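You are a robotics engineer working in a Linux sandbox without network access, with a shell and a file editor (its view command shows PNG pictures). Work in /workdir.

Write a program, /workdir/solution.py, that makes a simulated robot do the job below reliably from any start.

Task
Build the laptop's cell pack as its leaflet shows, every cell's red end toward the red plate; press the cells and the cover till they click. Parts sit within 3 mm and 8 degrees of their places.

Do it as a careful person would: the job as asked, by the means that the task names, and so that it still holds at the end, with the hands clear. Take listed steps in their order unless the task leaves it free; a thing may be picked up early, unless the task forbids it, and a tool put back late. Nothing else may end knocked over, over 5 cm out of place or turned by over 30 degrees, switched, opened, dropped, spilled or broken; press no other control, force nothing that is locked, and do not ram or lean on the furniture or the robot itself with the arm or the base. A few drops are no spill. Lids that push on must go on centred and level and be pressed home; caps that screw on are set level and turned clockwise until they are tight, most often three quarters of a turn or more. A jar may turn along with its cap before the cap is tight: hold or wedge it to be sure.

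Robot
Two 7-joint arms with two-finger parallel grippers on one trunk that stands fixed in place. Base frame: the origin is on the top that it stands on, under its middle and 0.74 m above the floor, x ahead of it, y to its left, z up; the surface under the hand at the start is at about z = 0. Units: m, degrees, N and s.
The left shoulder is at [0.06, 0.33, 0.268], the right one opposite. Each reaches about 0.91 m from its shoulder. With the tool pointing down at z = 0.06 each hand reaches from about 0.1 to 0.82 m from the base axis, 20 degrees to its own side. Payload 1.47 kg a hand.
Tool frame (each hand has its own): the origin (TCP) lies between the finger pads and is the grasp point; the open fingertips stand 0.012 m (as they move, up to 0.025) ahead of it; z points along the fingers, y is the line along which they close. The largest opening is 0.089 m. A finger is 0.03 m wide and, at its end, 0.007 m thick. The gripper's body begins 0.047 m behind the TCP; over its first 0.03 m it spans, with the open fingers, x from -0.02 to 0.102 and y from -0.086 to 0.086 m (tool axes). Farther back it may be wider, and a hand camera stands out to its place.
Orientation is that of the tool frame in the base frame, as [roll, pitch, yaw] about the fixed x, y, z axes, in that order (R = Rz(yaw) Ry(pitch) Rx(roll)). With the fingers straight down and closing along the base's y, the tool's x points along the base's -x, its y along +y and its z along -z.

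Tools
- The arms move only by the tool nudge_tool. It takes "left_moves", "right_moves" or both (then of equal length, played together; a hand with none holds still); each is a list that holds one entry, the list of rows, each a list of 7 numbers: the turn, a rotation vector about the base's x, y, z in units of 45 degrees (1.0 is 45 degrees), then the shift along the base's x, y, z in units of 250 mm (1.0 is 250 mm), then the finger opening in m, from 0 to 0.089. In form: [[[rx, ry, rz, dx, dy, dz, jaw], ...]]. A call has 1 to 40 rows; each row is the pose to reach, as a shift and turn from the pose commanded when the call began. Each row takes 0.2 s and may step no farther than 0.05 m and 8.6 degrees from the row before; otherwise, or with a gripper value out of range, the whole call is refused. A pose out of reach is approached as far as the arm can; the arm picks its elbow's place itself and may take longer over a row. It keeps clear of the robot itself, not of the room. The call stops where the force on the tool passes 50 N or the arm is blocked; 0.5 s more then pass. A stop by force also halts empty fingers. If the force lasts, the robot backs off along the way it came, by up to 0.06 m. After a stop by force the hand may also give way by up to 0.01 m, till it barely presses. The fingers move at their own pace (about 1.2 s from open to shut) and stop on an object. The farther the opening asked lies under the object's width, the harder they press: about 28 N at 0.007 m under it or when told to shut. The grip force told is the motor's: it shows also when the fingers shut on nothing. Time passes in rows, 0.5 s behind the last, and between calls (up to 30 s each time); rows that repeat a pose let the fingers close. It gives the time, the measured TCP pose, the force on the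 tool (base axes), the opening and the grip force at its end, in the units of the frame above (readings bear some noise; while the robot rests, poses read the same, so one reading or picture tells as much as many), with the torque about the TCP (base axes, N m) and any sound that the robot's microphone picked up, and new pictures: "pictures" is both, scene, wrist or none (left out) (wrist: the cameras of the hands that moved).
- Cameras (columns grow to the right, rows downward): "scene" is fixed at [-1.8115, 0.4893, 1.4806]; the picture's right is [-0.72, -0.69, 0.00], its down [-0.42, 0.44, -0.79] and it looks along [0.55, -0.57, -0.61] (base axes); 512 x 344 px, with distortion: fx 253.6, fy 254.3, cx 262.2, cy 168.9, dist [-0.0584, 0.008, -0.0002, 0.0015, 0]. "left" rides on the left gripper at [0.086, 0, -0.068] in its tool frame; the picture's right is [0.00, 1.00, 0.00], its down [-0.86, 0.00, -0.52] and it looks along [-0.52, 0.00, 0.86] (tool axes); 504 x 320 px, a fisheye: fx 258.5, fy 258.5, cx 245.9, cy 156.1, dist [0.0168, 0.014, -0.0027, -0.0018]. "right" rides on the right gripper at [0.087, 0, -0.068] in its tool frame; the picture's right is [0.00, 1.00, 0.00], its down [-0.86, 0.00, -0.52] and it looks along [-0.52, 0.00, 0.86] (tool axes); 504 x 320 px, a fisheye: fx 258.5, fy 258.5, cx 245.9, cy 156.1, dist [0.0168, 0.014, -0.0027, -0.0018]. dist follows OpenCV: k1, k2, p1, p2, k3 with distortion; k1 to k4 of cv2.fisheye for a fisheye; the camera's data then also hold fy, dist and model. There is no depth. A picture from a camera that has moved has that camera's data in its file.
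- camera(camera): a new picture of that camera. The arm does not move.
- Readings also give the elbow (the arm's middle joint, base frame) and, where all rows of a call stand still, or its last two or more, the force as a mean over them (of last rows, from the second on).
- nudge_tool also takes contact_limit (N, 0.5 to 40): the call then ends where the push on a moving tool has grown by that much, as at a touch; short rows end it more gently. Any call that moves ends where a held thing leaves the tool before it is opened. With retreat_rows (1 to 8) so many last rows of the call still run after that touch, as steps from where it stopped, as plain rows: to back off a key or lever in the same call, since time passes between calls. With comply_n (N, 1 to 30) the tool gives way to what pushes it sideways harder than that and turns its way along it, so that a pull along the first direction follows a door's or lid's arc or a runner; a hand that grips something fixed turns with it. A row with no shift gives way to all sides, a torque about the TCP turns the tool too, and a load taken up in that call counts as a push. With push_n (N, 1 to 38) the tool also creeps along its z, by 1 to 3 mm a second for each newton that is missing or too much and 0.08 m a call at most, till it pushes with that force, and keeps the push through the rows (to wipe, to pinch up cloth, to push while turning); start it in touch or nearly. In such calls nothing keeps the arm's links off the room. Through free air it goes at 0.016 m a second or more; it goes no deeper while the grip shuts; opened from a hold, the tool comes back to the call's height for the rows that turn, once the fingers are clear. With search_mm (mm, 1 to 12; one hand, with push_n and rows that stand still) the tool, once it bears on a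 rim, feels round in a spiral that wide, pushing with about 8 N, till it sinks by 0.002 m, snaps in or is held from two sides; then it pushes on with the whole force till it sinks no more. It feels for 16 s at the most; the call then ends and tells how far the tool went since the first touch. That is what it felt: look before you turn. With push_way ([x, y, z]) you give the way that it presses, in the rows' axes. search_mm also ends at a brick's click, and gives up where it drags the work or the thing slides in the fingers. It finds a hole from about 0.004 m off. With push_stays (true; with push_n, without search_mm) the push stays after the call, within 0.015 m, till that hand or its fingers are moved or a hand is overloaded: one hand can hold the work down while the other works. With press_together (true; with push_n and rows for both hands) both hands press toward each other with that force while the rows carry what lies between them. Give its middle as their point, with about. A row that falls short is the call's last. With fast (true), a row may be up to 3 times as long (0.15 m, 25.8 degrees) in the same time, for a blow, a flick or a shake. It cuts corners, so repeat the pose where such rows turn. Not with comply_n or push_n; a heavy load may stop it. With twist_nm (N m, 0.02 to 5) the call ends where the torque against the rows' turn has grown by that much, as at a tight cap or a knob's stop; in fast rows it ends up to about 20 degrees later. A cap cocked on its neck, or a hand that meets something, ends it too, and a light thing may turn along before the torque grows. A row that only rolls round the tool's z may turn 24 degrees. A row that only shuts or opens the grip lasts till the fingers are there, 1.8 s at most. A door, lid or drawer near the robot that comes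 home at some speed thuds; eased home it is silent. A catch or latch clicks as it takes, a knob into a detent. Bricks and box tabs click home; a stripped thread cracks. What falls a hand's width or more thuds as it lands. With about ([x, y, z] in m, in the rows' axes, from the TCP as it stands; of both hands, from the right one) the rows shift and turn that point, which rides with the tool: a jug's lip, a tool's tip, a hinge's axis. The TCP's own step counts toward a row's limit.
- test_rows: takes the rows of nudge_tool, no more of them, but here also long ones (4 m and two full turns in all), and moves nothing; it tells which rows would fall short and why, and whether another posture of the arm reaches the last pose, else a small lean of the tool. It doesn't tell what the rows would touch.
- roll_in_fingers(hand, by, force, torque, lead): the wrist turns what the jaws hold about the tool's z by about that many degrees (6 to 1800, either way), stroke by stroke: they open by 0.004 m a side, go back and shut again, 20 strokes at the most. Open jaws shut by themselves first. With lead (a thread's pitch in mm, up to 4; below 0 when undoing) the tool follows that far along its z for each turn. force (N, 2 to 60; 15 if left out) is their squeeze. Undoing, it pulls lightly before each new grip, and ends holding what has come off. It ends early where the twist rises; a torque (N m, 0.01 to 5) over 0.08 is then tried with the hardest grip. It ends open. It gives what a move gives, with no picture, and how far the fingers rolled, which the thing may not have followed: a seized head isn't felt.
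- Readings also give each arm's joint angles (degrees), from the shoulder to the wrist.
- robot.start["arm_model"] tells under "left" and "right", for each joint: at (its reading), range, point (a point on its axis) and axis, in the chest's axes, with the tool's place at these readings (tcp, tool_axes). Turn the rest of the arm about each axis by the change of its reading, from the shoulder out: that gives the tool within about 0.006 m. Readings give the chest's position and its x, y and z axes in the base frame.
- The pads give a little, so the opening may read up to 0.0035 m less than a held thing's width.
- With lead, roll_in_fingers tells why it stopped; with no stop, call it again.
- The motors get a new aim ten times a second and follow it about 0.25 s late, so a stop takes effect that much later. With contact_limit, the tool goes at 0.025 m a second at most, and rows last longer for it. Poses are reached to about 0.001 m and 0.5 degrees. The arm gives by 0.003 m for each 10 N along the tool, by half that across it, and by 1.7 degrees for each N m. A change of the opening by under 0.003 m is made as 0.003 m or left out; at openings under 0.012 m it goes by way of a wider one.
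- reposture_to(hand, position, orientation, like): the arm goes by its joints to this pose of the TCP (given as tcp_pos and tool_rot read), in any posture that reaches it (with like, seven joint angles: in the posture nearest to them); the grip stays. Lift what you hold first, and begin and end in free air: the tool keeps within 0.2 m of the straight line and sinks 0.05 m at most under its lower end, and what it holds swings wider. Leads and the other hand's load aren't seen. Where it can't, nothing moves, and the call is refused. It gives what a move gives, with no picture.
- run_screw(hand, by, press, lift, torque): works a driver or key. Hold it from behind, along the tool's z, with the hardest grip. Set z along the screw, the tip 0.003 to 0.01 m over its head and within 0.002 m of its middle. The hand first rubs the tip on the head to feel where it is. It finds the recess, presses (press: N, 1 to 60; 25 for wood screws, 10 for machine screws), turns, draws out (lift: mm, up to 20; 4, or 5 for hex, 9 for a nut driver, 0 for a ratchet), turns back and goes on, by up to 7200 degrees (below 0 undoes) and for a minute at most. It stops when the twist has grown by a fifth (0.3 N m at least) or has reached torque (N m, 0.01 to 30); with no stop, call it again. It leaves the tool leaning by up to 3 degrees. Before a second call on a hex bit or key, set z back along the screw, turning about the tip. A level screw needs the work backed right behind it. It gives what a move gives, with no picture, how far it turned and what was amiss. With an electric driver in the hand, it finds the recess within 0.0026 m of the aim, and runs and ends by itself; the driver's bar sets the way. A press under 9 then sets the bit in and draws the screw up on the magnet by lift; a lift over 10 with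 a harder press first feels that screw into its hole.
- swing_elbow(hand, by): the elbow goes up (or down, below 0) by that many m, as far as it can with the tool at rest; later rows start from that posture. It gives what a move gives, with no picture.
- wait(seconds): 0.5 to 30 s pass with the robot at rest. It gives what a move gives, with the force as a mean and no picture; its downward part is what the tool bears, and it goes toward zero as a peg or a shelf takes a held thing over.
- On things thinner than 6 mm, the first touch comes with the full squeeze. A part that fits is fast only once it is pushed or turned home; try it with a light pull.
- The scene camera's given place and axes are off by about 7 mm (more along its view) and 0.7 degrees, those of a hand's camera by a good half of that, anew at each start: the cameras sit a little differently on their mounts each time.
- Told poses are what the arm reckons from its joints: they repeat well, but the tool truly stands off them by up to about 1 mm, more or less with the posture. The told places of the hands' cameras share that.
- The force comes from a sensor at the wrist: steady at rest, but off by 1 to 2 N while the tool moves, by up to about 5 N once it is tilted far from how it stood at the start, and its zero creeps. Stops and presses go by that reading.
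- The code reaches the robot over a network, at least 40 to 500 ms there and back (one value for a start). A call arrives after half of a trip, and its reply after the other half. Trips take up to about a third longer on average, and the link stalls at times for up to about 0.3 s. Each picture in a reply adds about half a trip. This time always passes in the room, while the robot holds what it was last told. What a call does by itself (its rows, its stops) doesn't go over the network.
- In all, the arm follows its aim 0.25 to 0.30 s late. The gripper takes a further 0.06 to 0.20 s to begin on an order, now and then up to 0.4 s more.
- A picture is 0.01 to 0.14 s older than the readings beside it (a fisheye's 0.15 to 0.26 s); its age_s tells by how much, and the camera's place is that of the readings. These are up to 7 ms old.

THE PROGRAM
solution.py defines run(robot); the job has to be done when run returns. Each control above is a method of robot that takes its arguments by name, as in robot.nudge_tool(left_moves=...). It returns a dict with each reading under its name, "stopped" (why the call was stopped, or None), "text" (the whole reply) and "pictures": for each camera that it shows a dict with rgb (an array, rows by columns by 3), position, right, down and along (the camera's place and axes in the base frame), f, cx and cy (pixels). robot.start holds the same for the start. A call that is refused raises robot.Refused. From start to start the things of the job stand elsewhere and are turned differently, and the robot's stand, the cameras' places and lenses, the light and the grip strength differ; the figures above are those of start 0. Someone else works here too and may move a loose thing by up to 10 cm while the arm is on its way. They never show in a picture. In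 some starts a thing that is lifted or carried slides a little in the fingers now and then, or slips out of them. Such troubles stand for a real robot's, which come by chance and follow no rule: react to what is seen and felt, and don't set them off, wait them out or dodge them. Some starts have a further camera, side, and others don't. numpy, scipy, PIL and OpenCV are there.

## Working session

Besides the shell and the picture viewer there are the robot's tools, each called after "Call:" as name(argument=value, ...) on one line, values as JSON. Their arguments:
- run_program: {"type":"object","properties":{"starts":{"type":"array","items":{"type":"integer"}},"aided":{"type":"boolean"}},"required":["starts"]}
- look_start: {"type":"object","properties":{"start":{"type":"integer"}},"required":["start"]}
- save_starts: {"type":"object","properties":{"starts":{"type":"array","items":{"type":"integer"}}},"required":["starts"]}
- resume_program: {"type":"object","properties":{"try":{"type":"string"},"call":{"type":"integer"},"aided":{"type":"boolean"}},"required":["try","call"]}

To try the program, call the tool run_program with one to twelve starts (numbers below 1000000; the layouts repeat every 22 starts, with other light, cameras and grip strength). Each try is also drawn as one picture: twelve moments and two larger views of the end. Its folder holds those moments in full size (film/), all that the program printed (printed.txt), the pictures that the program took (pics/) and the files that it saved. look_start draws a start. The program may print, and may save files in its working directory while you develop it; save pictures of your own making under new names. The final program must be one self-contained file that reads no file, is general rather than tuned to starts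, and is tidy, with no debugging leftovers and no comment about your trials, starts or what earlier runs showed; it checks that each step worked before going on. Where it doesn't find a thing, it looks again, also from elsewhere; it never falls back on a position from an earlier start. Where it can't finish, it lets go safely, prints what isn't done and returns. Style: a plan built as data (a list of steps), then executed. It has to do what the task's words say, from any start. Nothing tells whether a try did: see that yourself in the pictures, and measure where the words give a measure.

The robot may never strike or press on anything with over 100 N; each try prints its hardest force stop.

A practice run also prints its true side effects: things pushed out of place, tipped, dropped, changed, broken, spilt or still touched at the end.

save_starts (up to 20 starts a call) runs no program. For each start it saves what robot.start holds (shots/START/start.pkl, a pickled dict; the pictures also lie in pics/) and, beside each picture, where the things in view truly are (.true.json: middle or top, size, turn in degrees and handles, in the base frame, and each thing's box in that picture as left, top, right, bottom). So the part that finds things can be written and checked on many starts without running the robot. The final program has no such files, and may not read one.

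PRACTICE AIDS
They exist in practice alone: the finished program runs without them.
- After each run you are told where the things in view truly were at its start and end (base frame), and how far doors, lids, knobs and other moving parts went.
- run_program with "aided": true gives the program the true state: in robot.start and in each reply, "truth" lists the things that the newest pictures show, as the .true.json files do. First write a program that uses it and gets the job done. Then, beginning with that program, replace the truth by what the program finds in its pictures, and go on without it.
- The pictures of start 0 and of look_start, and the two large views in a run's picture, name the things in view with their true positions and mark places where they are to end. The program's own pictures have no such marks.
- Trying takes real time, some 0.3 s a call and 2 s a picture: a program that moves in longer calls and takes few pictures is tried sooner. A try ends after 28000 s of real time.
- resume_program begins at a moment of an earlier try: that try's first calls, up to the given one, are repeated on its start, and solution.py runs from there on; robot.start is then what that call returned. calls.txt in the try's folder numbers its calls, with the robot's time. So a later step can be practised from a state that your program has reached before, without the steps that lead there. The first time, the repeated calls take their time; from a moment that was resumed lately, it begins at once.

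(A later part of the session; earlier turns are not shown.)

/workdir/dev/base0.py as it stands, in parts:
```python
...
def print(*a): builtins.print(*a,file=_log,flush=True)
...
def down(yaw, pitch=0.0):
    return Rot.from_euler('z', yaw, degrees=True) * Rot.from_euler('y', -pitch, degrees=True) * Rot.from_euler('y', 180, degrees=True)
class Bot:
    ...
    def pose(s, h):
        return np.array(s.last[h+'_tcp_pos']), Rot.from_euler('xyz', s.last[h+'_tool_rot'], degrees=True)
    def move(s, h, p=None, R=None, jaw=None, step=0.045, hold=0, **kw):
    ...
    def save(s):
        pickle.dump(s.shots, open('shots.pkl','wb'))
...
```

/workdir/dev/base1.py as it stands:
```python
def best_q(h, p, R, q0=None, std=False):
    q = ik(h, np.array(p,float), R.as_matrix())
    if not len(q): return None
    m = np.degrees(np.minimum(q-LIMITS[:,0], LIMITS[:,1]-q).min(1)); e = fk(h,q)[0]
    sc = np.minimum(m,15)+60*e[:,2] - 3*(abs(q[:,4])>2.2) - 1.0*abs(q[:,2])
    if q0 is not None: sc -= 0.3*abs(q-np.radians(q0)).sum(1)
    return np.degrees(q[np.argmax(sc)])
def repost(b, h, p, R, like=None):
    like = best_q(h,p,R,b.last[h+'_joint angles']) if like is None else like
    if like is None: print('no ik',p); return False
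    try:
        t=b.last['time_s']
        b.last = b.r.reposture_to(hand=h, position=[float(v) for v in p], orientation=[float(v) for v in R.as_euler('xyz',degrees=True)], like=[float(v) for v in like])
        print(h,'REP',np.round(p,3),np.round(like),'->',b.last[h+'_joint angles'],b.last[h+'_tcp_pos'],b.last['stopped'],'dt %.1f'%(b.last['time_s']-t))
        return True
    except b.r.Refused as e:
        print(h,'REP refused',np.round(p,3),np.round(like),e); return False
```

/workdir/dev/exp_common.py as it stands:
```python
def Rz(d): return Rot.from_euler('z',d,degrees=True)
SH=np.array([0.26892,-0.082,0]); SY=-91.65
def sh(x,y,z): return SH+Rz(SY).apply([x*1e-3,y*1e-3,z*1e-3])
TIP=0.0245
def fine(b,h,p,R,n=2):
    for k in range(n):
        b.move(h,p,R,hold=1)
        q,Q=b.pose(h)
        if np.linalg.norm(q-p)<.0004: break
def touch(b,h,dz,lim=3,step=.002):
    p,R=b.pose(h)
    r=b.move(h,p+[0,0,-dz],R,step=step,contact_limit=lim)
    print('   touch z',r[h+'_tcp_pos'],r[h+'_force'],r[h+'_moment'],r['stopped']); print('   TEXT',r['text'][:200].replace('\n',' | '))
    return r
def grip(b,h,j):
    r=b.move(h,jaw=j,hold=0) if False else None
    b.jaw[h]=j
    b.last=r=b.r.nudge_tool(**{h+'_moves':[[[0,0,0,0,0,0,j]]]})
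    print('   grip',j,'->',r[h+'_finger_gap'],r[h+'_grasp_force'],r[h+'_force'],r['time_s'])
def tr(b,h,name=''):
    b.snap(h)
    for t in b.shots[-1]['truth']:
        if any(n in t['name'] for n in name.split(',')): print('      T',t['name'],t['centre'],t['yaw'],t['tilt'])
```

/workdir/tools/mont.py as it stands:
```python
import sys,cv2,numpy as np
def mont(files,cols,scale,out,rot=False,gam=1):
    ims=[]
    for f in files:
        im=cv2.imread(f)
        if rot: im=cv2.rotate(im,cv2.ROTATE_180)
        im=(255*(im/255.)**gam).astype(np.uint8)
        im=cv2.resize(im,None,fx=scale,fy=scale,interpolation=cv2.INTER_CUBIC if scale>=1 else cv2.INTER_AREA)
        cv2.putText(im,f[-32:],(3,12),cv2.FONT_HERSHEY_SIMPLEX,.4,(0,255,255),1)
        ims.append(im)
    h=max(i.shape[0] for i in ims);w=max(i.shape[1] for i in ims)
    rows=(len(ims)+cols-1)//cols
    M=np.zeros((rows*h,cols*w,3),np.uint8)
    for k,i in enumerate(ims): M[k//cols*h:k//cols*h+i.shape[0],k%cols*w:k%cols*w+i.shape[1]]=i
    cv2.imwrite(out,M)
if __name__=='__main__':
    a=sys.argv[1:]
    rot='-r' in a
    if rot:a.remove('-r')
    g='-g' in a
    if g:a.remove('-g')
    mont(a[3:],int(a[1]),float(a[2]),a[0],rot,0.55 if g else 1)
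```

```bash
cd /workdir && cut -c1-200 runs/010_start17/log.txt | sed 's/J \[[^]]*\]//' | grep -v -E "contact plate|pink|TEXT|0.225, 0.291|0.281, 0.311|0.154, 0.094|0.162, -0.015" | head -110; ls runs/010_start17/pics | grep png | tr '\n' ' '
```

```text
left -> [0.3  0.25 0.25] err [-0.5 -0.5 -0.7] 0.5  F [-0.3, 0.1, -0.7] gap 0.0129 None
right REP [ 0.351 -0.308  0.12 ] [  4. -26.   1. 161.   0.  45. 100.] -> [1.2, -25.9, 3.4, 160.9, 2.1, 44.9, 99.1] [0.3514, -0.3076, 0.1199] None dt 5.8
   grip 0.02 -> 0.0196 0.0 [0.2, -0.1, 0.3] 102.4
right -> [ 0.351 -0.308  0.06 ] err [-0.5 -0.5  0.5] 0.3  F [0.5, -0.1, 0.3] gap 0.0196 None
      T green guard board [0.351, -0.308, 0.014] -96.0 0
right -> [ 0.351 -0.308  0.042] err [-0.3  0.6 -0.5] 0.2  F [0.3, 0.1, 0.2] gap 0.0196 None
right -> [ 0.351 -0.308  0.042] err [-0.3 -0.6 -0.6] 0.2  F [0.5, -0.1, 0.0] gap 0.0196 None
   grip 0.0 -> 0.0024 24.2 [0.4, 0.1, 0.1] 107.9
right -> [ 0.351 -0.308  0.06 ] err [-0.6 -0.6 -0.9] 0.5  F [0.0, 0.1, -0.1] gap 0.0024 None
right -> [ 0.351 -0.308  0.1  ] err [-0.1  0.5  0.6] 0.3  F [0.3, 0.0, 0.2] gap 0.0024 None
      T green guard board [0.351, -0.308, 0.072] -96.0 2
right -> [ 0.2923 -0.0827  0.1   ] err [-0.3  1.   0. ] 0.4  F [0.3, 0.1, 0.0] gap 0.0024 None
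right -> [ 0.2923 -0.0827  0.07  ] err [-0.2 -0.4  0.1] 0.2  F [0.3, -0.3, -0.2] gap 0.0024 None
      T lower battery shell [0.269, -0.082, 0.006] -92.0 0
      T green guard board [0.292, -0.083, 0.042] -92.0 1
right -> [ 0.2923 -0.0827  0.06  ] err [ 0.5 -0.6 -0.9] 0.3  F [0.4, 0.0, 0.0] gap 0.0024 None
right -> [ 0.2923 -0.0827  0.06  ] err [-0.  -0.4  0.5] 0.3  F [0.1, 0.0, -0.2] gap 0.0024 None
      T lower battery shell [0.269, -0.082, 0.006] -92.0 0
      T green guard board [0.292, -0.083, 0.032] -91.0 1
right -> [ 0.2923 -0.0831  0.0345] err [0.  0.6 5.4] 0.0  F [0.2, -0.2, 1.0] gap 0.0024 stopped in row 13 (right hand): the force on the tool changed by as
   touch z [0.2923, -0.0825, 0.0399] [0.2, -0.2, 1.0] [0.02, 0.03, -0.01] stopped in row 13 (right hand): the force on the tool changed by as much as was asked; the commanded pose now lies on the row'
      T lower battery shell [0.269, -0.082, 0.006] -92.0 0
      T green guard board [0.292, -0.082, 0.011] -91.0 1
   grip 0.013 -> 0.0129 0.1 [0.2, 0.1, 0.4] 120.7
right -> [ 0.2923 -0.0827  0.08  ] err [-0.6 -0.2  0. ] 0.3  F [0.3, 0.1, 0.0] gap 0.0129 None
      T lower battery shell [0.269, -0.082, 0.006] -92.0 0
      T green guard board [0.292, -0.082, 0.012] -91.0 0
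right -> [ 0.4   -0.256  0.12 ] err [ 0.4 -0.7  0.3] 0.4  F [0.3, -0.2, 0.3] gap 0.0129 None
   grip 0.04 -> 0.0399 0.0 [0.3, -0.1, 0.1] 125.0
right -> [ 0.506 -0.256  0.08 ] err [ 0.   0.3 -0.4] 0.3  F [0.2, 0.0, -0.1] gap 0.0399 None
      T green lithium cell [0.442, -0.16, 0.009] 74.0 0
      T green lithium cell [0.506, -0.256, 0.009] 93.0 0
right -> [ 0.506  -0.256   0.0295] err [-0.5  1.   0.2] 0.2  F [0.3, -0.1, 0.2] gap 0.0399 None
right -> [ 0.506  -0.256   0.0295] err [ 0.7 -0.8  0.4] 0.5  F [0.2, 0.1, 0.3] gap 0.0399 None
   grip 0.008 -> 0.0185 25.4 [0.1, 0.0, 0.3] 131.4
right -> [ 0.506 -0.256  0.1  ] err [ 0.3  0.7 -0.4] 0.4  F [0.4, 0.2, -0.6] gap 0.0185 None
      T green lithium cell [0.442, -0.16, 0.009] 74.0 0
      T green lithium cell [0.507, -0.254, 0.079] 93.0 3
right -> [ 0.4   -0.256  0.12 ] err [-0.2 -0.3  0.7] 0.2  F [0.3, -0.1, -0.2] gap 0.0185 None
right REP [ 0.276 -0.151  0.11 ] [ 37. -27.   3. 164.   2.  43. -50.] -> [38.0, -27.1, 1.7, 163.7, 1.3, 43.5, -49.7] [0.2763, -0.1511, 0.1104] None dt 3.9
right -> [ 0.276  -0.1512  0.07  ] err [-0.2 -0.4  0.2] 0.3  F [0.0, -0.2, -0.6] gap 0.0185 None
      T lower battery shell [0.269, -0.082, 0.006] -92.0 0
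      T green lithium cell [0.442, -0.16, 0.009] 74.0 0
      T green lithium cell [0.276, -0.153, 0.049] -92.0 3
right -> [ 0.276  -0.1512  0.052 ] err [-0.   0.6 -0.3] 0.5  F [0.3, 0.4, -0.4] gap 0.0185 None
right -> [ 0.276  -0.1512  0.052 ] err [ 0.3 -0.7 -0.4] 0.3  F [0.3, 0.2, -0.1] gap 0.0185 None
      T lower battery shell [0.269, -0.082, 0.006] -92.0 0
      T green lithium cell [0.442, -0.16, 0.009] 74.0 0
      T green lithium cell [0.276, -0.153, 0.031] -92.0 3
right -> [ 0.2763 -0.1519  0.0316] err [-0.1  0.3 18. ] 0.1  F [0.1, 0.3, 0.8] gap 0.0185 stopped in row 4 (right hand): the force on the tool changed by a
   touch z [0.2762, -0.1516, 0.0496] [0.1, 0.3, 0.8] [-0.09, 0.0, 0.0] stopped in row 4 (right hand): the force on the tool changed by as much as was asked; the commanded pose now lies on the row's li
      T lower battery shell [0.269, -0.082, 0.006] -92.0 0
      T green lithium cell [0.442, -0.16, 0.009] 74.0 0
      T green lithium cell [0.276, -0.153, 0.029] -92.0 3
   grip 0.022 -> 0.022 0.0 [0.2, 0.3, 0.1] 147.1
right -> [ 0.276  -0.1512  0.08  ] err [-0.5 -0.1 -1. ] 0.2  F [0.4, 0.5, 0.3] gap 0.022 None
      T lower battery shell [0.269, -0.082, 0.006] -92.0 0
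      T green guard board [0.292, -0.082, 0.012] -91.0 0
      T green lithium cell [0.442, -0.16, 0.009] 74.0 0
      T green lithium cell [0.277, -0.152, 0.02] -91.0 17
   grip 0.0 -> 0.0 20.7 [0.3, 0.3, 0.0] 150.4
right -> [ 0.276  -0.1512  0.066 ] err [0.1 0.1 0.5] 0.3  F [0.3, 0.3, 0.4] gap 0.0 None
right -> [ 0.276  -0.1512  0.056 ] err [0.4 0.3 1.4] 0.6  F [0.3, -0.4, 4.5] gap 0.0 None
right -> [ 0.276  -0.1512  0.056 ] err [0.9 0.7 1.1] 0.5  F [-0.7, 0.5, 7.9] gap 0.0 None
right -> [ 0.2769 -0.1505  0.0371] err [-0.1 -0.4 20.1] 0.2  F [0.5, 0.2, 0.4] gap 0.0 stopped in row 2 (right hand): the force on the tool changed by as m
   touch z [0.2768, -0.1509, 0.0572] [0.5, 0.2, 0.4] [-0.02, 0.06, -0.01] stopped in row 2 (right hand): the force on the tool changed by as much as was asked; the commanded pose now lies on the row's
right -> [ 0.2768 -0.1509  0.0562] err [-0.5  0.  -0.1] 0.3  F [0.6, 0.2, 0.4] gap 0.0 None
      z 0.0561 [0.6, 0.2, 0.4] [] []
right -> [ 0.2763 -0.1509  0.0551] err [-0.5 -0.2 -0.4] 0.4  F [0.2, 0.4, 0.2] gap 0.0 None
      z 0.0547 [0.2, 0.4, 0.2] [] []
right -> [ 0.2758 -0.1511  0.0537] err [0.5 0.1 0.3] 0.4  F [0.4, 0.3, 0.3] gap 0.0 None
      z 0.054 [0.4, 0.3, 0.3] [] []
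right -> [ 0.2763 -0.151   0.053 ] err [-0.4 -0.4  0.6] 0.2  F [0.5, 0.2, 0.2] gap 0.0 None
      z 0.0536 [0.5, 0.2, 0.2] [] []
right -> [ 0.2759 -0.1514  0.0526] err [-0.1  0.  -0.2] 0.2  F [0.4, 0.3, 0.2] gap 0.0 None
      z 0.0524 [0.4, 0.3, 0.2] [] []
right -> [ 0.2758 -0.1514  0.0514] err [-0.1  0.2 -0.1] 0.4  F [0.3, 0.1, 0.2] gap 0.0 None
      z 0.0513 [0.3, 0.1, 0.2] [] []
right -> [ 0.2757 -0.1512  0.0503] err [ 0.1 -0.2 -0.3] 0.1  F [0.4, 0.2, 0.1] gap 0.0 None
      z 0.05 [0.4, 0.2, 0.1] [] []
right -> [ 0.2758 -0.1514  0.049 ] err [ 0.2 -0.1  0.1] 0.4  F [0.3, 0.3, 0.4] gap 0.0 None
      z 0.0491 [0.3, 0.3, 0.4] [] []
right -> [ 0.276  -0.1515  0.0481] err [-0.3  0.   0.1] 0.1  F [0.3, 0.5, 0.3] gap 0.0 None
      z 0.0482 [0.3, 0.5, 0.3] [] []
right -> [ 0.2757 -0.1515  0.0472] err [ 0.1 -0.1 -0.2] 0.1  F [0.4, 0.5, 0.1] gap 0.0 None
      z 0.047 [0.4, 0.5, 0.1] [] []
right -> [ 0.2758 -0.1516  0.046 ] err [-0.1  0.   0.3] 0.1  F [0.4, 0.2, 0.1] gap 0.0 None
      z 0.0463 [0.4, 0.2, 0.1] [] []
right -> [ 0.2757 -0.1516  0.0453] err [ 0.1  0.3 -0.2] 0.6  F [0.2, 0.1, 0.1] gap 0.0 None
      z 0.0451 [0.2, 0.1, 0.1] [] []
right -> [ 0.276  -0.1512  0.086 ] err [-0.3 -0.7  0.2] 0.4  F [0.1, -0.2, 0.4] gap 0.0 None
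      T lower battery shell [0.268, -0.082, 0.006] -92.0 0
      T green guard board [0.292, -0.082, 0.012] -91.0 0
      T green lithium cell [0.442, -0.16, 0.009] 74.0 0
      T green lithium cell [0.276, -0.15, 0.012] -92.0 7
right -> [ 0.4  -0.16  0.12] err [0.2 0.6 0.9] 0.2  F [0.3, 0.1, 0.0] gap 0.0 None
   grip 0.04 -> 0.0399 0.1 [0.2, 0.3, 0.3] 180.2
right -> [ 0.442 -0.16   0.08 ] err [-15.7   0.8  15. ] 0.2  F [0.2, 0.1, 0.2] gap 0.0399 None
      T green lithium cell [0.442, -0.16, 0.009] 74.0 0
      T green lithium cell [0.276, -0.15, 0.012] -92.0 7
right -> [ 0.442  -0.16    0.0295] err [-14.7   0.2  54. ] 0.4  F [0.5, 0.1, 0.3] gap 0.0399 None
right -> [ 0.442  -0.16    0.0295] err [-13.    0.5  48.2] 0.5  F [0.3, 0.2, 0.2] gap 0.0399 None
   grip 0.008 -> 0.008 0.0 [0.2, 0.2, 0.4] 185.1
right -> [ 0.442 -0.16   0.1  ] err [-11.   -0.5 -19.3] 0.9  F [0.2, 0.2, 0.0] gap 0.008 None
      T green lithium cell [0.442, -0.16, 0.009] 74.0 0
      T green lithium cell [0.276, -0.15, 0.012] -92.0 7
right -> [ 0.4  -0.16  0.12] err [-0.4 -0.3  0.1] 0.3  F [0.4, 0.2, -0.2] gap 0.008 None
right REP [ 0.278 -0.082  0.11 ] [ 48. -16.   1. 155.   0.  41. -40.] -> [47.4, -15.6, 1.3, 154.5, 0.4, 41.4, -39.7] [0.278, -0.0822, 0.1101] None dt 3.5
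right -> [ 0.278  -0.0823  0.07  ] err [-0.1 -0.2  0.1] 0.5  F [0.7, 0.1, 0.2] gap 0.008 None
      T lower battery shell [0.268, -0.082, 0.006] -92.0 0
106_right.png 113_right.png 117_right.png 120_right.png 123_right.png 126_right.png 131_right.png 136_right.png 141_right.png 145_right.png 147_right.png 150_right.png 172_right.png 177_right.png 182_right.png 187_right.png 190_right.png 192_right.png 195_right.png 217_right.png 
```

```bash
cd /workdir && python3 tools/mont.py -g -r tmp/m.png 3 1.25 runs/010_start17/pics/{106,113,120,126,131,136,145,150,172}_right.png; grep -A3 "0.442 -0.16   0.08" runs/010_start17/log.txt | cut -c1-250
```

```text
right -> [ 0.442 -0.16   0.08 ] err [-15.7   0.8  15. ] 0.2 J [127.7, -106.3, -71.9, 133.5, -89.8, 114.0, -175.3] F [0.2, 0.1, 0.2] gap 0.0399 None
      T green lithium cell [0.225, 0.291, 0.009] 100.0 0
      T green lithium cell [0.281, 0.311, 0.009] 120.0 0
      T green lithium cell [0.154, 0.094, 0.013] 172.0 6
```

View /workdir/tmp/m.png

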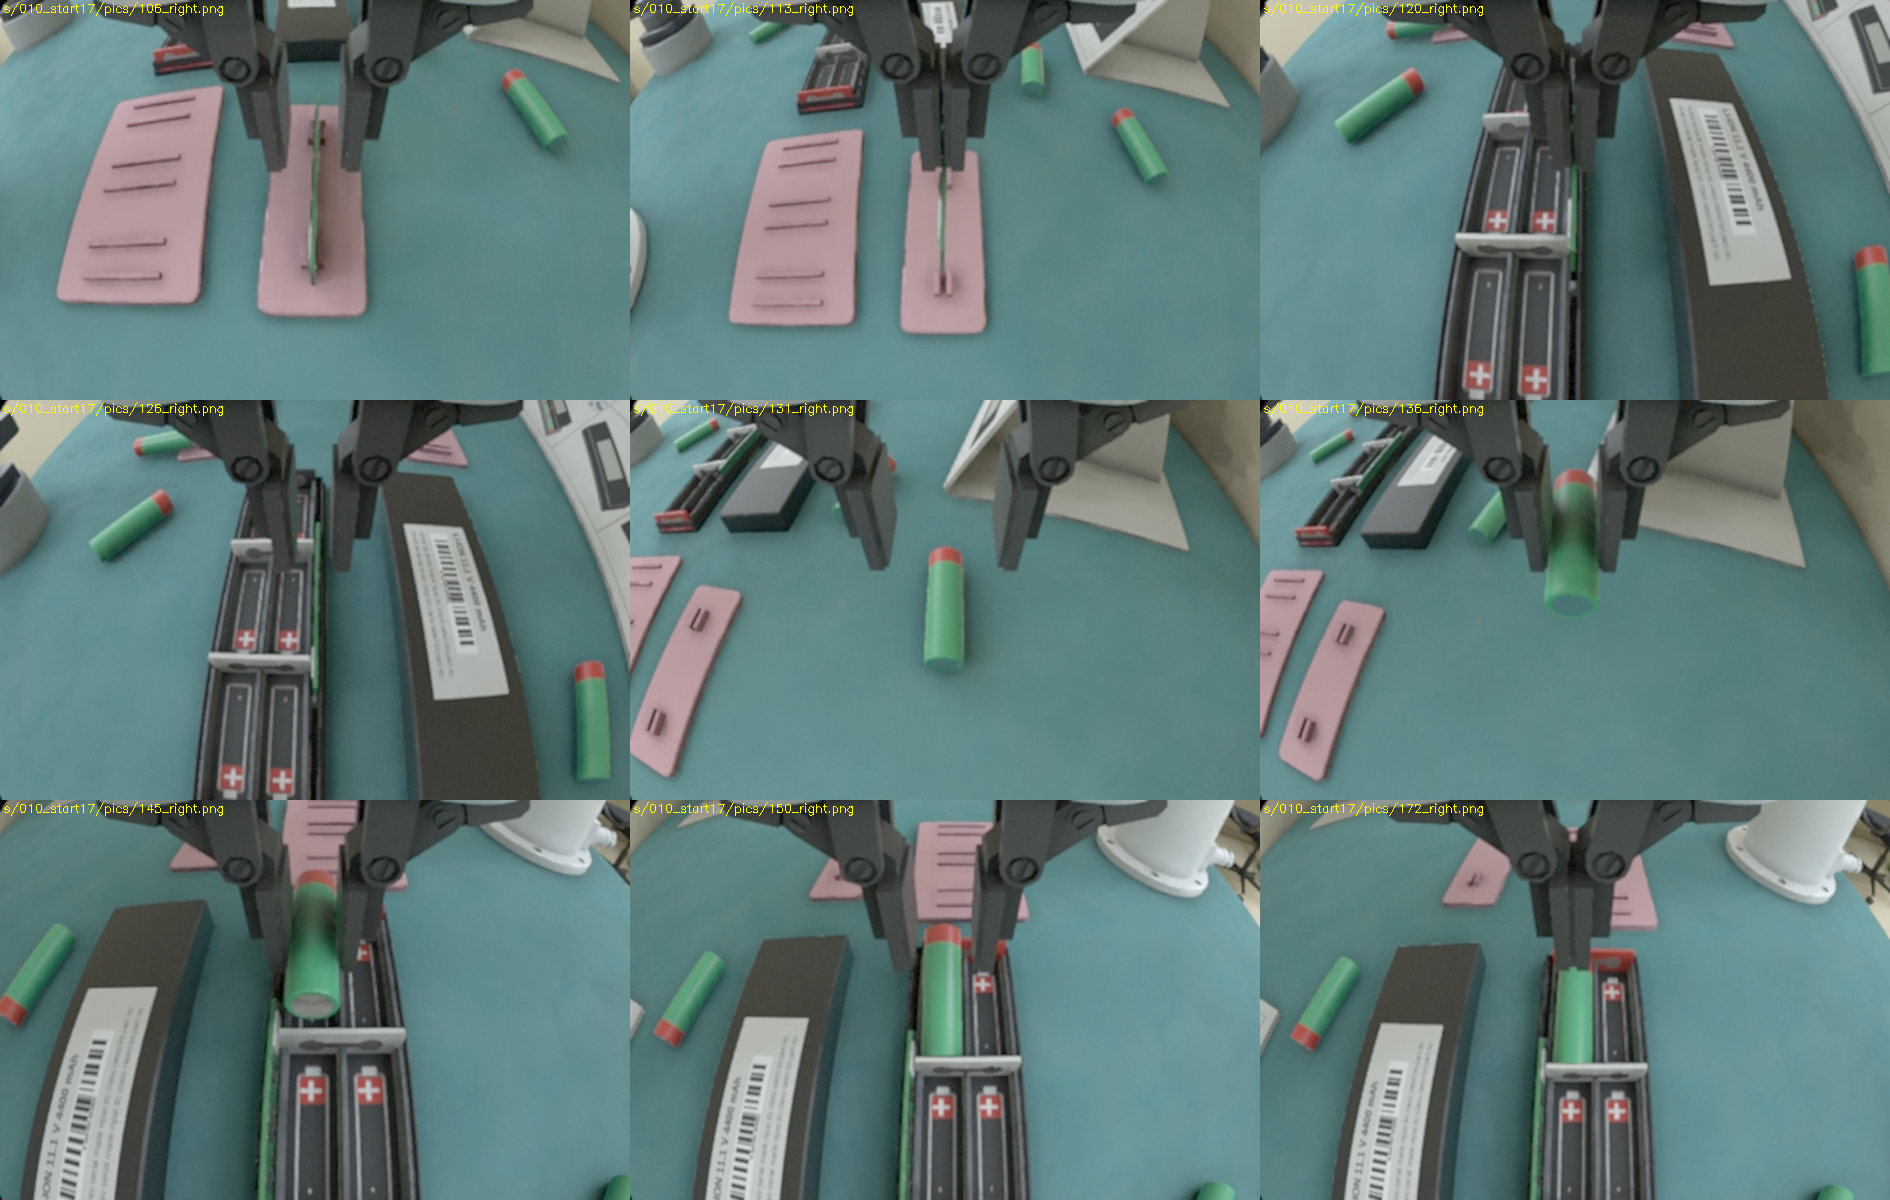

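```bash
cd /workdir && sed -n '1,200p' runs/010_start17/calls.txt | awk '{printf "%s:%s:%s ", $1,$2,substr($4,1,3)}'; cat > dev/exp3.py <<'E'
def snd(r): return [(k,r[k]) for k in r if k not in KEYS], [l for l in r['text'].split('\n') if any(w in l for w in('click','sound','heard','thud'))]
def press(b,h,p,R,N=40):
    b.move(h,p+[0,0,.01],R); fine(b,h,p,R)
    r=touch(b,h,.02,lim=3)
    for k in range(20):
        r=b.move(h,b.pose(h)[0]+[0,0,-.001],R,hold=2)
        print('      z',r[h+'_tcp_pos'][2],r[h+'_force'],snd(r))
        if r[h+'_force'][2]>N: break
    b.move(h,p+[0,0,.03],R)
def run(robot):
    global KEYS
    KEYS=set(robot.start)
    b=Bot(robot); h='right'; b.jaw[h]=0
    b.last=robot.wait(seconds=0.5)
    R=down(SY)
    press(b,h,sh(69,9.1,50),R); tr(b,h,'cell,shell,board,plate')
    b.save()
E
cat dev/base0.py dev/kin0.py dev/base1.py dev/exp_common.py dev/exp3.py > solution.py
```

```text
1:2.5:nud 2:4.0:rep 3:5.9:nud 4:7.0:nud 5:7.2:cam 6:8.4:nud 7:9.6:nud 8:11.1:nud 9:12.2:nud 10:13.2:nud 11:13.4:cam 12:16.0:nud 13:17.1:nud 14:17.3:cam 15:18.5:nud 16:19.6:nud 17:19.8:cam 18:22.3:nud 19:22.5:cam 20:23.9:nud 21:24.8:nud 22:25.1:cam 23:27.7:rep 24:29.7:nud 25:30.8:nud 26:31.0:cam 27:32.2:nud 28:33.3:nud 29:34.9:nud 30:36.0:nud 31:36.9:nud 32:37.0:cam 33:38.9:nud 34:39.9:nud 35:40.1:cam 36:41.3:nud 37:41.6:cam 38:44.1:nud 39:44.3:cam 40:45.5:nud 41:46.5:nud 42:46.7:cam 43:49.2:rep 44:50.6:nud 45:51.7:nud 46:51.9:cam 47:53.1:nud 48:54.2:nud 49:55.7:nud 50:56.9:nud 51:57.9:nud 52:58.0:cam 53:60.1:nud 54:61.0:nud 55:61.1:cam 56:62.4:nud 57:63.5:nud 58:63.7:cam 59:66.4:nud 60:66.6:cam 61:68.0:nud 62:68.9:nud 63:69.1:cam 64:71.1:rep 65:72.3:nud 66:73.4:nud 67:73.6:cam 68:74.8:nud 69:76.0:nud 70:77.5:nud 71:78.6:nud 72:79.5:nud 73:79.9:cam 74:82.9:nud 75:84.6:nud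 76:84.8:cam 77:86.0:nud 78:86.2:cam 79:88.7:nud 80:89.0:cam 81:90.4:nud 82:91.5:nud 83:93.9:nud 84:99.7:rep 85:102.4:nud 86:103.6:nud 87:103.8:cam 88:105.1:nud 89:106.4:nud 90:107.9:nud 91:109.0:nud 92:109.9:nud 93:110.1:cam 94:112.1:nud 95:113.1:nud 96:113.2:cam 97:114.5:nud 98:115.6:nud 99:115.8:cam 100:119.2:nud 101:119.3:cam 102:120.7:nud 103:121.7:nud 104:121.8:cam 105:123.7:nud 106:125.0:nud 107:127.1:nud 108:127.3:cam 109:128.7:nud 110:129.8:nud 111:131.4:nud 112:133.3:nud 113:133.5:cam 114:135.7:nud 115:139.6:rep 116:140.6:nud 117:140.9:cam 118:142.1:nud 119:143.2:nud 120:143.6:cam 121:145.1:nud 122:145.3:cam 123:147.1:nud 124:148.8:nud 125:149.0:cam 126:150.4:nud 127:151.4:nud 128:152.5:nud 129:153.7:nud 130:154.9:nud 131:156.2:nud 132:157.6:nud 133:158.9:nud 134:160.2:nud 135:161.6:nud 136:162.9:nud 137:164.3:nud 138:165.6:nud 139:166.9:nud 140:168.2:nud 141:169.6:nud 142:170.9:nud 143:171.8:nud 144:172.0:cam 145:177.9:nud 146:180.2:nud 147:181.4:nud 148:181.6:cam 149:182.6:nud 150:183.5:nud 151:185.1:nud 152:186.0:nud 153:186.2:cam 154:187.4:nud 155:190.9:rep 156:191.9:nud 157:192.1:cam 158:193.4:nud 159:194.6:nud 160:194.8:cam 161:197.7:nud 162:197.9:cam 163:199.4:nud 164:200.3:nud 165:200.5:cam 166:202.2:nud 167:203.2:nud 168:204.3:nud 169:205.4:nud 170:208.2:nud 171:209.6:nud 172:210.9:nud 173:212.3:nud 174:213.7:nud 175:215.0:nud 176:216.3:nud 177:217.7:nud 178:219.1:nud 179:220.4:nud 180:221.7:nud 181:223.1:nud 182:224.5:nud 183:225.6:nud 184:225.8:cam 
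```

Call:
resume_program(try="010_start17", call=143, aided=true)

```text
start 17: the program ran to its end; ended at 198 s after 21 calls; force stops 0; side effects: none; picture: runs/011_start17/film.png
truly, at the start (base frame, m): lower battery shell middle [0.269, -0.082, 0.006], turned -92.0 degrees; black contact plate middle [0.402, 0.12, 0.014], turned -94.0 degrees; white contact plate middle [0.408, 0.2, 0.014], turned -94.0 degrees; white contact plate middle [0.4, 0.08, 0.014], turned -94.0 degrees; red contact plate middle [0.405, 0.16, 0.014], turned -94.0 degrees; green guard board middle [0.351, -0.308, 0.014], turned -96.0 degrees; green lithium cell middle [0.225, 0.291, 0.009], turned 100.0 degrees; green lithium cell middle [0.281, 0.311, 0.009], turned 120.0 degrees; green lithium cell middle [0.154, 0.094, 0.013], turned 172.0 degrees; green lithium cell middle [0.442, -0.16, 0.009], turned 74.0 degrees; green lithium cell middle [0.162, -0.015, 0.009], turned 48.0 degrees; green lithium cell middle [0.506, -0.256, 0.009], turned 93.0 degrees; battery cover middle [0.363, -0.086, 0.01], turned -91.0 degrees; pink plate rack middle [0.404, 0.14, 0.006], turned -94.0 degrees; battery leaflet middle [0.632, 0.032, 0.133], turned -101.0 degrees; pink board rack middle [0.351, -0.308, 0.006], turned -96.0 degrees
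truly, at the end (base frame, m): lower battery shell middle [0.269, -0.082, 0.006], turned -92.0 degrees; black contact plate middle [0.27, 0.022, 0.011], turned -92.0 degrees; white contact plate middle [0.268, -0.047, 0.011], turned -92.0 degrees; white contact plate middle [0.266, -0.116, 0.011], turned -91.0 degrees; red contact plate middle [0.265, -0.185, 0.011], turned -92.0 degrees; green guard board middle [0.292, -0.082, 0.012], turned -91.0 degrees; green lithium cell middle [0.225, 0.291, 0.009], turned 100.0 degrees; green lithium cell middle [0.281, 0.311, 0.009], turned 120.0 degrees; green lithium cell middle [0.154, 0.094, 0.013], turned 172.0 degrees; green lithium cell middle [0.442, -0.16, 0.009], turned 74.0 degrees; green lithium cell middle [0.162, -0.015, 0.009], turned 48.0 degrees; green lithium cell middle [0.276, -0.151, 0.012], turned -92.0 degrees; battery cover middle [0.363, -0.086, 0.01], turned -91.0 degrees; pink cell rest middle [0.258, -0.29, 0.004], turned -90.0 degrees; pink board rack middle [0.35, -0.308, 0.006], turned -96.0 degrees; pink cell rest middle [0.209, 0.143, 0.004], turned -89.0 degrees
```

```bash
cd /workdir && cut -c1-300 runs/011_start17/log.txt | sed 's/J \[[^]]*\]//' | grep -v -E "pink|TEXT|0.225, 0.291|0.281, 0.311|0.154, 0.094|0.162, -0.015|^right ->"
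```

```text
   touch z [0.2762, -0.1511, 0.0449] [0.4, 0.0, 0.7] [-0.04, 0.05, -0.01] stopped in row 4 (right hand): the force on the tool changed by as much as was asked; the commanded pose now lies on the row's line, as far along as the tool got
      z 0.0448 [0.2, -0.5, 3.0] ([('left_mean force', [-0.26, -0.09, -0.5]), ('right_mean force', [0.14, -0.65, 3.07])], [])
      z 0.0447 [-0.5, -1.2, 5.7] ([('left_mean force', [-0.27, -0.07, -0.47]), ('right_mean force', [-0.58, -1.31, 5.73])], [])
      z 0.0446 [-2.3, -1.9, 9.2] ([('left_mean force', [-0.27, -0.04, -0.44]), ('right_mean force', [-2.18, -1.91, 8.98]), ('heard', 'snap')], ['heard: snap'])
      z 0.0446 [-1.2, -3.1, 11.3] ([('left_mean force', [-0.29, -0.02, -0.44]), ('right_mean force', [-1.23, -3.3, 11.36])], [])
      z 0.0445 [-2.0, -4.2, 14.4] ([('left_mean force', [-0.32, -0.04, -0.46]), ('right_mean force', [-1.78, -3.99, 13.9])], [])
      z 0.0445 [-2.4, -4.3, 14.3] ([('left_mean force', [-0.3, -0.04, -0.44]), ('right_mean force', [-2.19, -4.16, 14.38])], [])
      z 0.0445 [-2.9, -5.1, 16.9] ([('left_mean force', [-0.3, -0.08, -0.45]), ('right_mean force', [-2.74, -5.17, 17.14])], [])
      z 0.0445 [-4.1, -6.0, 20.2] ([('left_mean force', [-0.29, -0.07, -0.5]), ('right_mean force', [-3.95, -5.97, 20.2])], [])
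      z 0.0445 [-5.2, -6.2, 22.9] ([('left_mean force', [-0.3, -0.05, -0.49]), ('right_mean force', [-5.11, -6.2, 22.93])], [])
      z 0.0444 [-5.8, -6.9, 25.8] ([('left_mean force', [-0.31, -0.04, -0.55]), ('right_mean force', [-5.93, -6.91, 25.82])], [])
      z 0.0444 [-6.3, -7.9, 28.7] ([('left_mean force', [-0.3, -0.05, -0.52]), ('right_mean force', [-6.6, -7.9, 28.83])], [])
      z 0.0444 [-7.6, -8.8, 31.9] ([('left_mean force', [-0.29, -0.07, -0.51]), ('right_mean force', [-7.64, -8.81, 31.96])], [])
      z 0.0444 [-9.0, -8.8, 34.9] ([('left_mean force', [-0.32, -0.07, -0.54]), ('right_mean force', [-8.83, -9.3, 35.0])], [])
      z 0.0444 [-9.5, -10.3, 37.8] ([('left_mean force', [-0.33, -0.06, -0.53]), ('right_mean force', [-9.5, -10.18, 37.74])], [])
      z 0.0444 [-10.3, -11.1, 40.6] ([('left_mean force', [-0.32, -0.08, -0.53]), ('right_mean force', [-10.4, -11.2, 40.75])], [])
      T lower battery shell [0.269, -0.082, 0.006] -92.0 0
      T black contact plate [0.27, 0.022, 0.011] -92.0 0
      T white contact plate [0.268, -0.047, 0.011] -92.0 0
      T white contact plate [0.266, -0.116, 0.011] -91.0 0
      T red contact plate [0.265, -0.185, 0.011] -92.0 0
      T green guard board [0.292, -0.082, 0.012] -91.0 0
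      T green lithium cell [0.442, -0.16, 0.009] 74.0 0
      T green lithium cell [0.276, -0.151, 0.012] -92.0 9
```

```bash
cd /workdir && cat > dev/exp4.py <<'E'
def snd(r): return r.get('heard')
def press(b,h,p,R,N=45):
    b.move(h,p+[0,0,.01],R); fine(b,h,p,R)
    r=touch(b,h,.02,lim=3)
    for k in range(20):
        p0=b.pose(h)[0]
        r=b.move(h,p0+[0,0,-.001],R,hold=2)
        print('      z',r[h+'_tcp_pos'][2],r[h+'_force'],snd(r))
        if r[h+'_force'][2]>N: break
    b.move(h,p+[0,0,.03],R)
def run(robot):
    b=Bot(robot); h='right'; b.jaw[h]=0
    b.last=robot.wait(seconds=0.5)
    R=down(-91)
    b.move(h,[.363,-.086,.11],R,jaw=.078); tr(b,h,'cover')
    b.move(h,[.363,-.086,.06],R); tr(b,h,'cover')
    fine(b,h,np.array([.363,-.086,.028]),R)
    grip(b,h,.045)
    b.move(h,[.363,-.086,.09],R); tr(b,h,'cover')
    R=down(SY)
    b.move(h,sh(0,0,90),R); tr(b,h,'cover,shell')
    fine(b,h,sh(0,0,53),R); tr(b,h,'cover,shell')
    touch(b,h,.03); tr(b,h,'cover,shell')
    for k in range(3):
        r=b.move(h,b.pose(h)[0]+[0,0,-.001],R,hold=2)
        print('      z',r[h+'_tcp_pos'][2],r[h+'_force'],snd(r))
    grip(b,h,.07)
    b.move(h,sh(0,0,90),R); tr(b,h,'cover,shell')
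    grip(b,h,0)
    press(b,h,sh(0,0,56),R); tr(b,h,'cover,shell')
    b.move(h,sh(0,0,130),R)
    b.move(h,sh(0,-30,70),down(SY+90)); tr(b,h,'cover,shell')
    b.save()
E
cat dev/base0.py dev/kin0.py dev/base1.py dev/exp_common.py dev/exp4.py > solution.py; tail -2 runs/011_start17/calls.txt
```

```text
163 197.8 s nudge_tool
164 198.0 s camera
```

Call:
resume_program(try="011_start17", call=163, aided=true)

```text
start 17: the program ran to its end; ended at 261 s after 52 calls; force stops 0; side effects: none; picture: runs/012_start17/film.png
truly, at the start (base frame, m): lower battery shell middle [0.269, -0.082, 0.006], turned -92.0 degrees; black contact plate middle [0.402, 0.12, 0.014], turned -94.0 degrees; white contact plate middle [0.408, 0.2, 0.014], turned -94.0 degrees; white contact plate middle [0.4, 0.08, 0.014], turned -94.0 degrees; red contact plate middle [0.405, 0.16, 0.014], turned -94.0 degrees; green guard board middle [0.351, -0.308, 0.014], turned -96.0 degrees; green lithium cell middle [0.225, 0.291, 0.009], turned 100.0 degrees; green lithium cell middle [0.281, 0.311, 0.009], turned 120.0 degrees; green lithium cell middle [0.154, 0.094, 0.013], turned 172.0 degrees; green lithium cell middle [0.442, -0.16, 0.009], turned 74.0 degrees; green lithium cell middle [0.162, -0.015, 0.009], turned 48.0 degrees; green lithium cell middle [0.506, -0.256, 0.009], turned 93.0 degrees; battery cover middle [0.363, -0.086, 0.01], turned -91.0 degrees; pink plate rack middle [0.404, 0.14, 0.006], turned -94.0 degrees; battery leaflet middle [0.632, 0.032, 0.133], turned -101.0 degrees; pink board rack middle [0.351, -0.308, 0.006], turned -96.0 degrees
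truly, at the end (base frame, m): lower battery shell middle [0.274, -0.076, 0.006], turned -92.0 degrees; black contact plate middle [0.276, 0.027, 0.011], turned -92.0 degrees; white contact plate middle [0.273, -0.042, 0.011], turned -92.0 degrees; white contact plate middle [0.271, -0.111, 0.011], turned -92.0 degrees; red contact plate middle [0.269, -0.179, 0.011], turned -92.0 degrees; green guard board middle [0.297, -0.077, 0.012], turned -92.0 degrees; green lithium cell middle [0.225, 0.291, 0.009], turned 100.0 degrees; green lithium cell middle [0.281, 0.311, 0.009], turned 120.0 degrees; green lithium cell middle [0.154, 0.094, 0.013], turned 172.0 degrees; green lithium cell middle [0.442, -0.16, 0.009], turned 74.0 degrees; green lithium cell middle [0.162, -0.015, 0.009], turned 48.0 degrees; green lithium cell middle [0.281, -0.146, 0.012], turned -93.0 degrees; battery cover middle [0.274, -0.076, 0.015], turned -92.0 degrees; pink cell rest middle [0.258, -0.29, 0.004], turned -90.0 degrees; pink cell rest middle [0.209, 0.143, 0.004], turned -89.0 degrees; pink board rack middle [0.35, -0.308, 0.006], turned -96.0 degrees
```

```bash
cd /workdir && cut -c1-130 runs/012_start17/log.txt | sed 's/J \[[^]]*\]//' | grep -v -E "pink|TEXT|^right ->"; python3 tools/mont.py -g -r tmp/m.png 3 1.25 runs/012_start17/pics/[12]*_right.png
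```

```text
      T battery cover [0.363, -0.086, 0.01] -91.0 0
      T battery cover [0.363, -0.086, 0.01] -91.0 0
   grip 0.045 -> 0.0584 28.6 [0.4, 0.6, 0.2] 204.9
      T battery cover [0.363, -0.086, 0.072] -92.0 1
      T lower battery shell [0.269, -0.082, 0.006] -92.0 0
      T battery cover [0.269, -0.082, 0.071] -92.0 0
      T lower battery shell [0.269, -0.082, 0.006] -92.0 0
      T battery cover [0.269, -0.082, 0.034] -92.0 0
   touch z [0.2694, -0.0809, 0.0401] [0.4, 0.2, 0.8] [-0.03, 0.05, 0.0] stopped in row 8 (right hand): the force on the tool chang
      T lower battery shell [0.269, -0.081, 0.006] -92.0 0
      T battery cover [0.27, -0.081, 0.022] -92.0 0
      z 0.0391 [0.7, 0.1, -0.2] None
      z 0.038 [0.2, 0.2, -0.1] None
      z 0.0369 [0.1, 0.2, -0.1] None
   grip 0.07 -> 0.0703 0.0 [0.3, 0.2, 0.4] 218.5
      T lower battery shell [0.269, -0.081, 0.006] -92.0 0
      T battery cover [0.269, -0.081, 0.016] -92.0 0
   grip 0 -> 0.0 23.3 [0.3, 0.3, 0.4] 223.4
   touch z [0.269, -0.0812, 0.0499] [0.1, 0.1, 0.7] [-0.05, 0.03, 0.0] stopped in row 6 (right hand): the force on the tool change
      z 0.0498 [-0.3, -0.5, 2.7] None
      z 0.0497 [-0.6, 0.5, 5.1] None
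      z 0.0496 [-2.0, -1.7, 8.0] None
      z 0.0495 [-0.7, -1.1, 9.8] None
      z 0.0495 [-1.2, -1.7, 12.3] None
      z 0.0494 [-2.1, -2.4, 15.0] None
      z 0.0493 [-3.8, -1.5, 17.1] None
      z 0.0493 [-3.4, -1.4, 16.8] None
      z 0.0492 [-2.3, -2.0, 19.1] None
      z 0.0491 [-2.8, -3.0, 21.4] None
      z 0.0481 [-3.9, -4.2, 23.5] snap
      z 0.0481 [-3.8, -4.0, 24.6] None
      z 0.0481 [-2.2, -4.4, 25.9] None
      z 0.048 [-3.9, -3.6, 28.0] None
      z 0.0481 [-4.6, -4.0, 30.7] None
      z 0.0482 [-3.7, -5.8, 33.3] None
      z 0.048 [-4.7, -4.7, 34.7] None
      z 0.0481 [-5.3, -5.3, 37.0] None
      z 0.0481 [-3.4, -6.3, 38.9] None
      z 0.048 [-4.8, -5.3, 40.8] None
      T lower battery shell [0.274, -0.076, 0.006] -92.0 0
      T battery cover [0.274, -0.076, 0.015] -92.0 0
      T lower battery shell [0.274, -0.076, 0.006] -92.0 0
      T battery cover [0.274, -0.076, 0.015] -92.0 0
```

View /workdir/tmp/m.png

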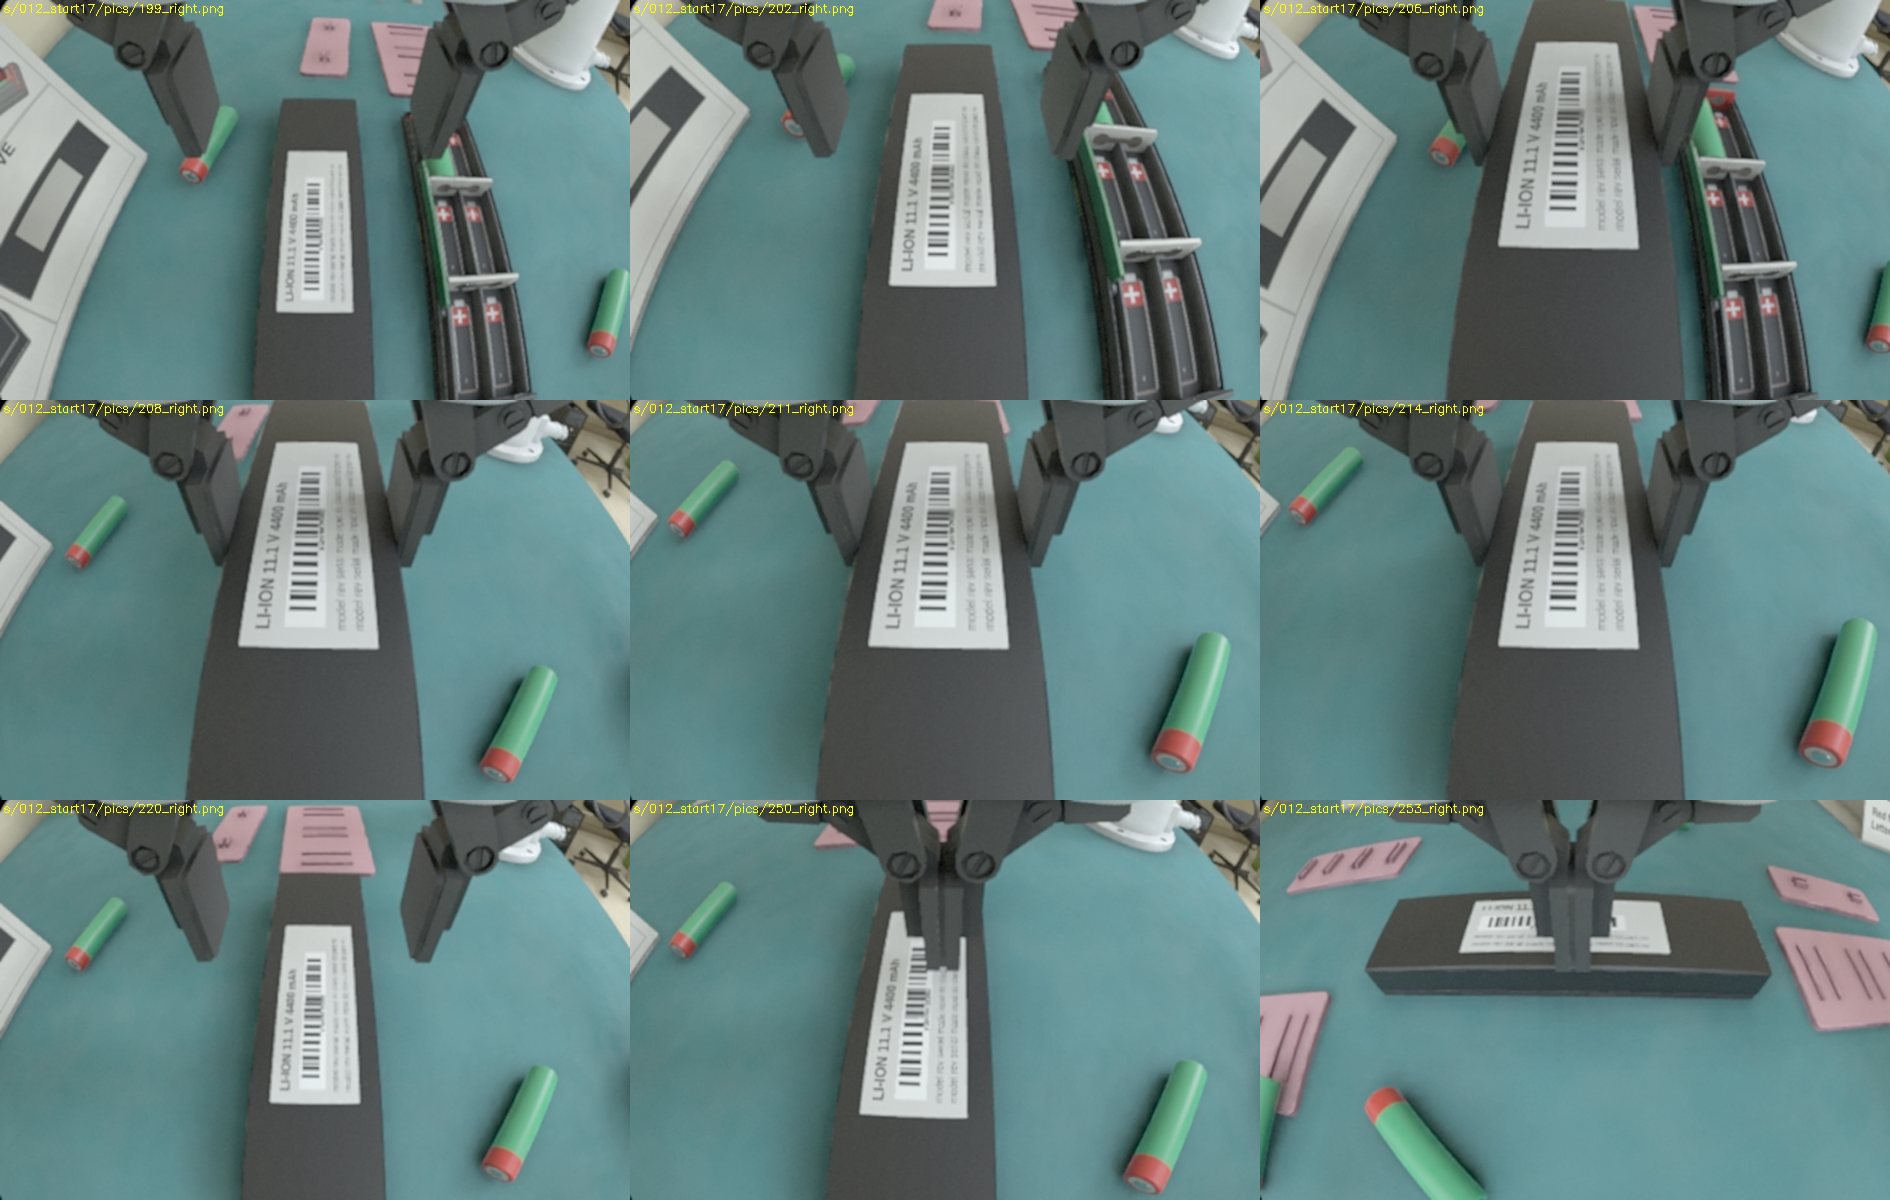

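```bash
cd /workdir && python3 - <<'E'
import pickle,numpy as np,cv2
ims=[]
for s in range(24):
    st=pickle.load(open(f'shots/{s}/start.pkl','rb'))
    im=st['pictures']['left']['rgb'][::-1,::-1,::-1].copy()
    im=cv2.resize(im,None,fx=.9,fy=.9,interpolation=cv2.INTER_AREA); cv2.putText(im,str(s),(5,20),0,.6,(0,255,255),2); ims.append(im)
cv2.imwrite('tmp/m.png',np.vstack([np.hstack(ims[i:i+4]) for i in range(0,24,4)]))
E
```

```text
(no output)
```

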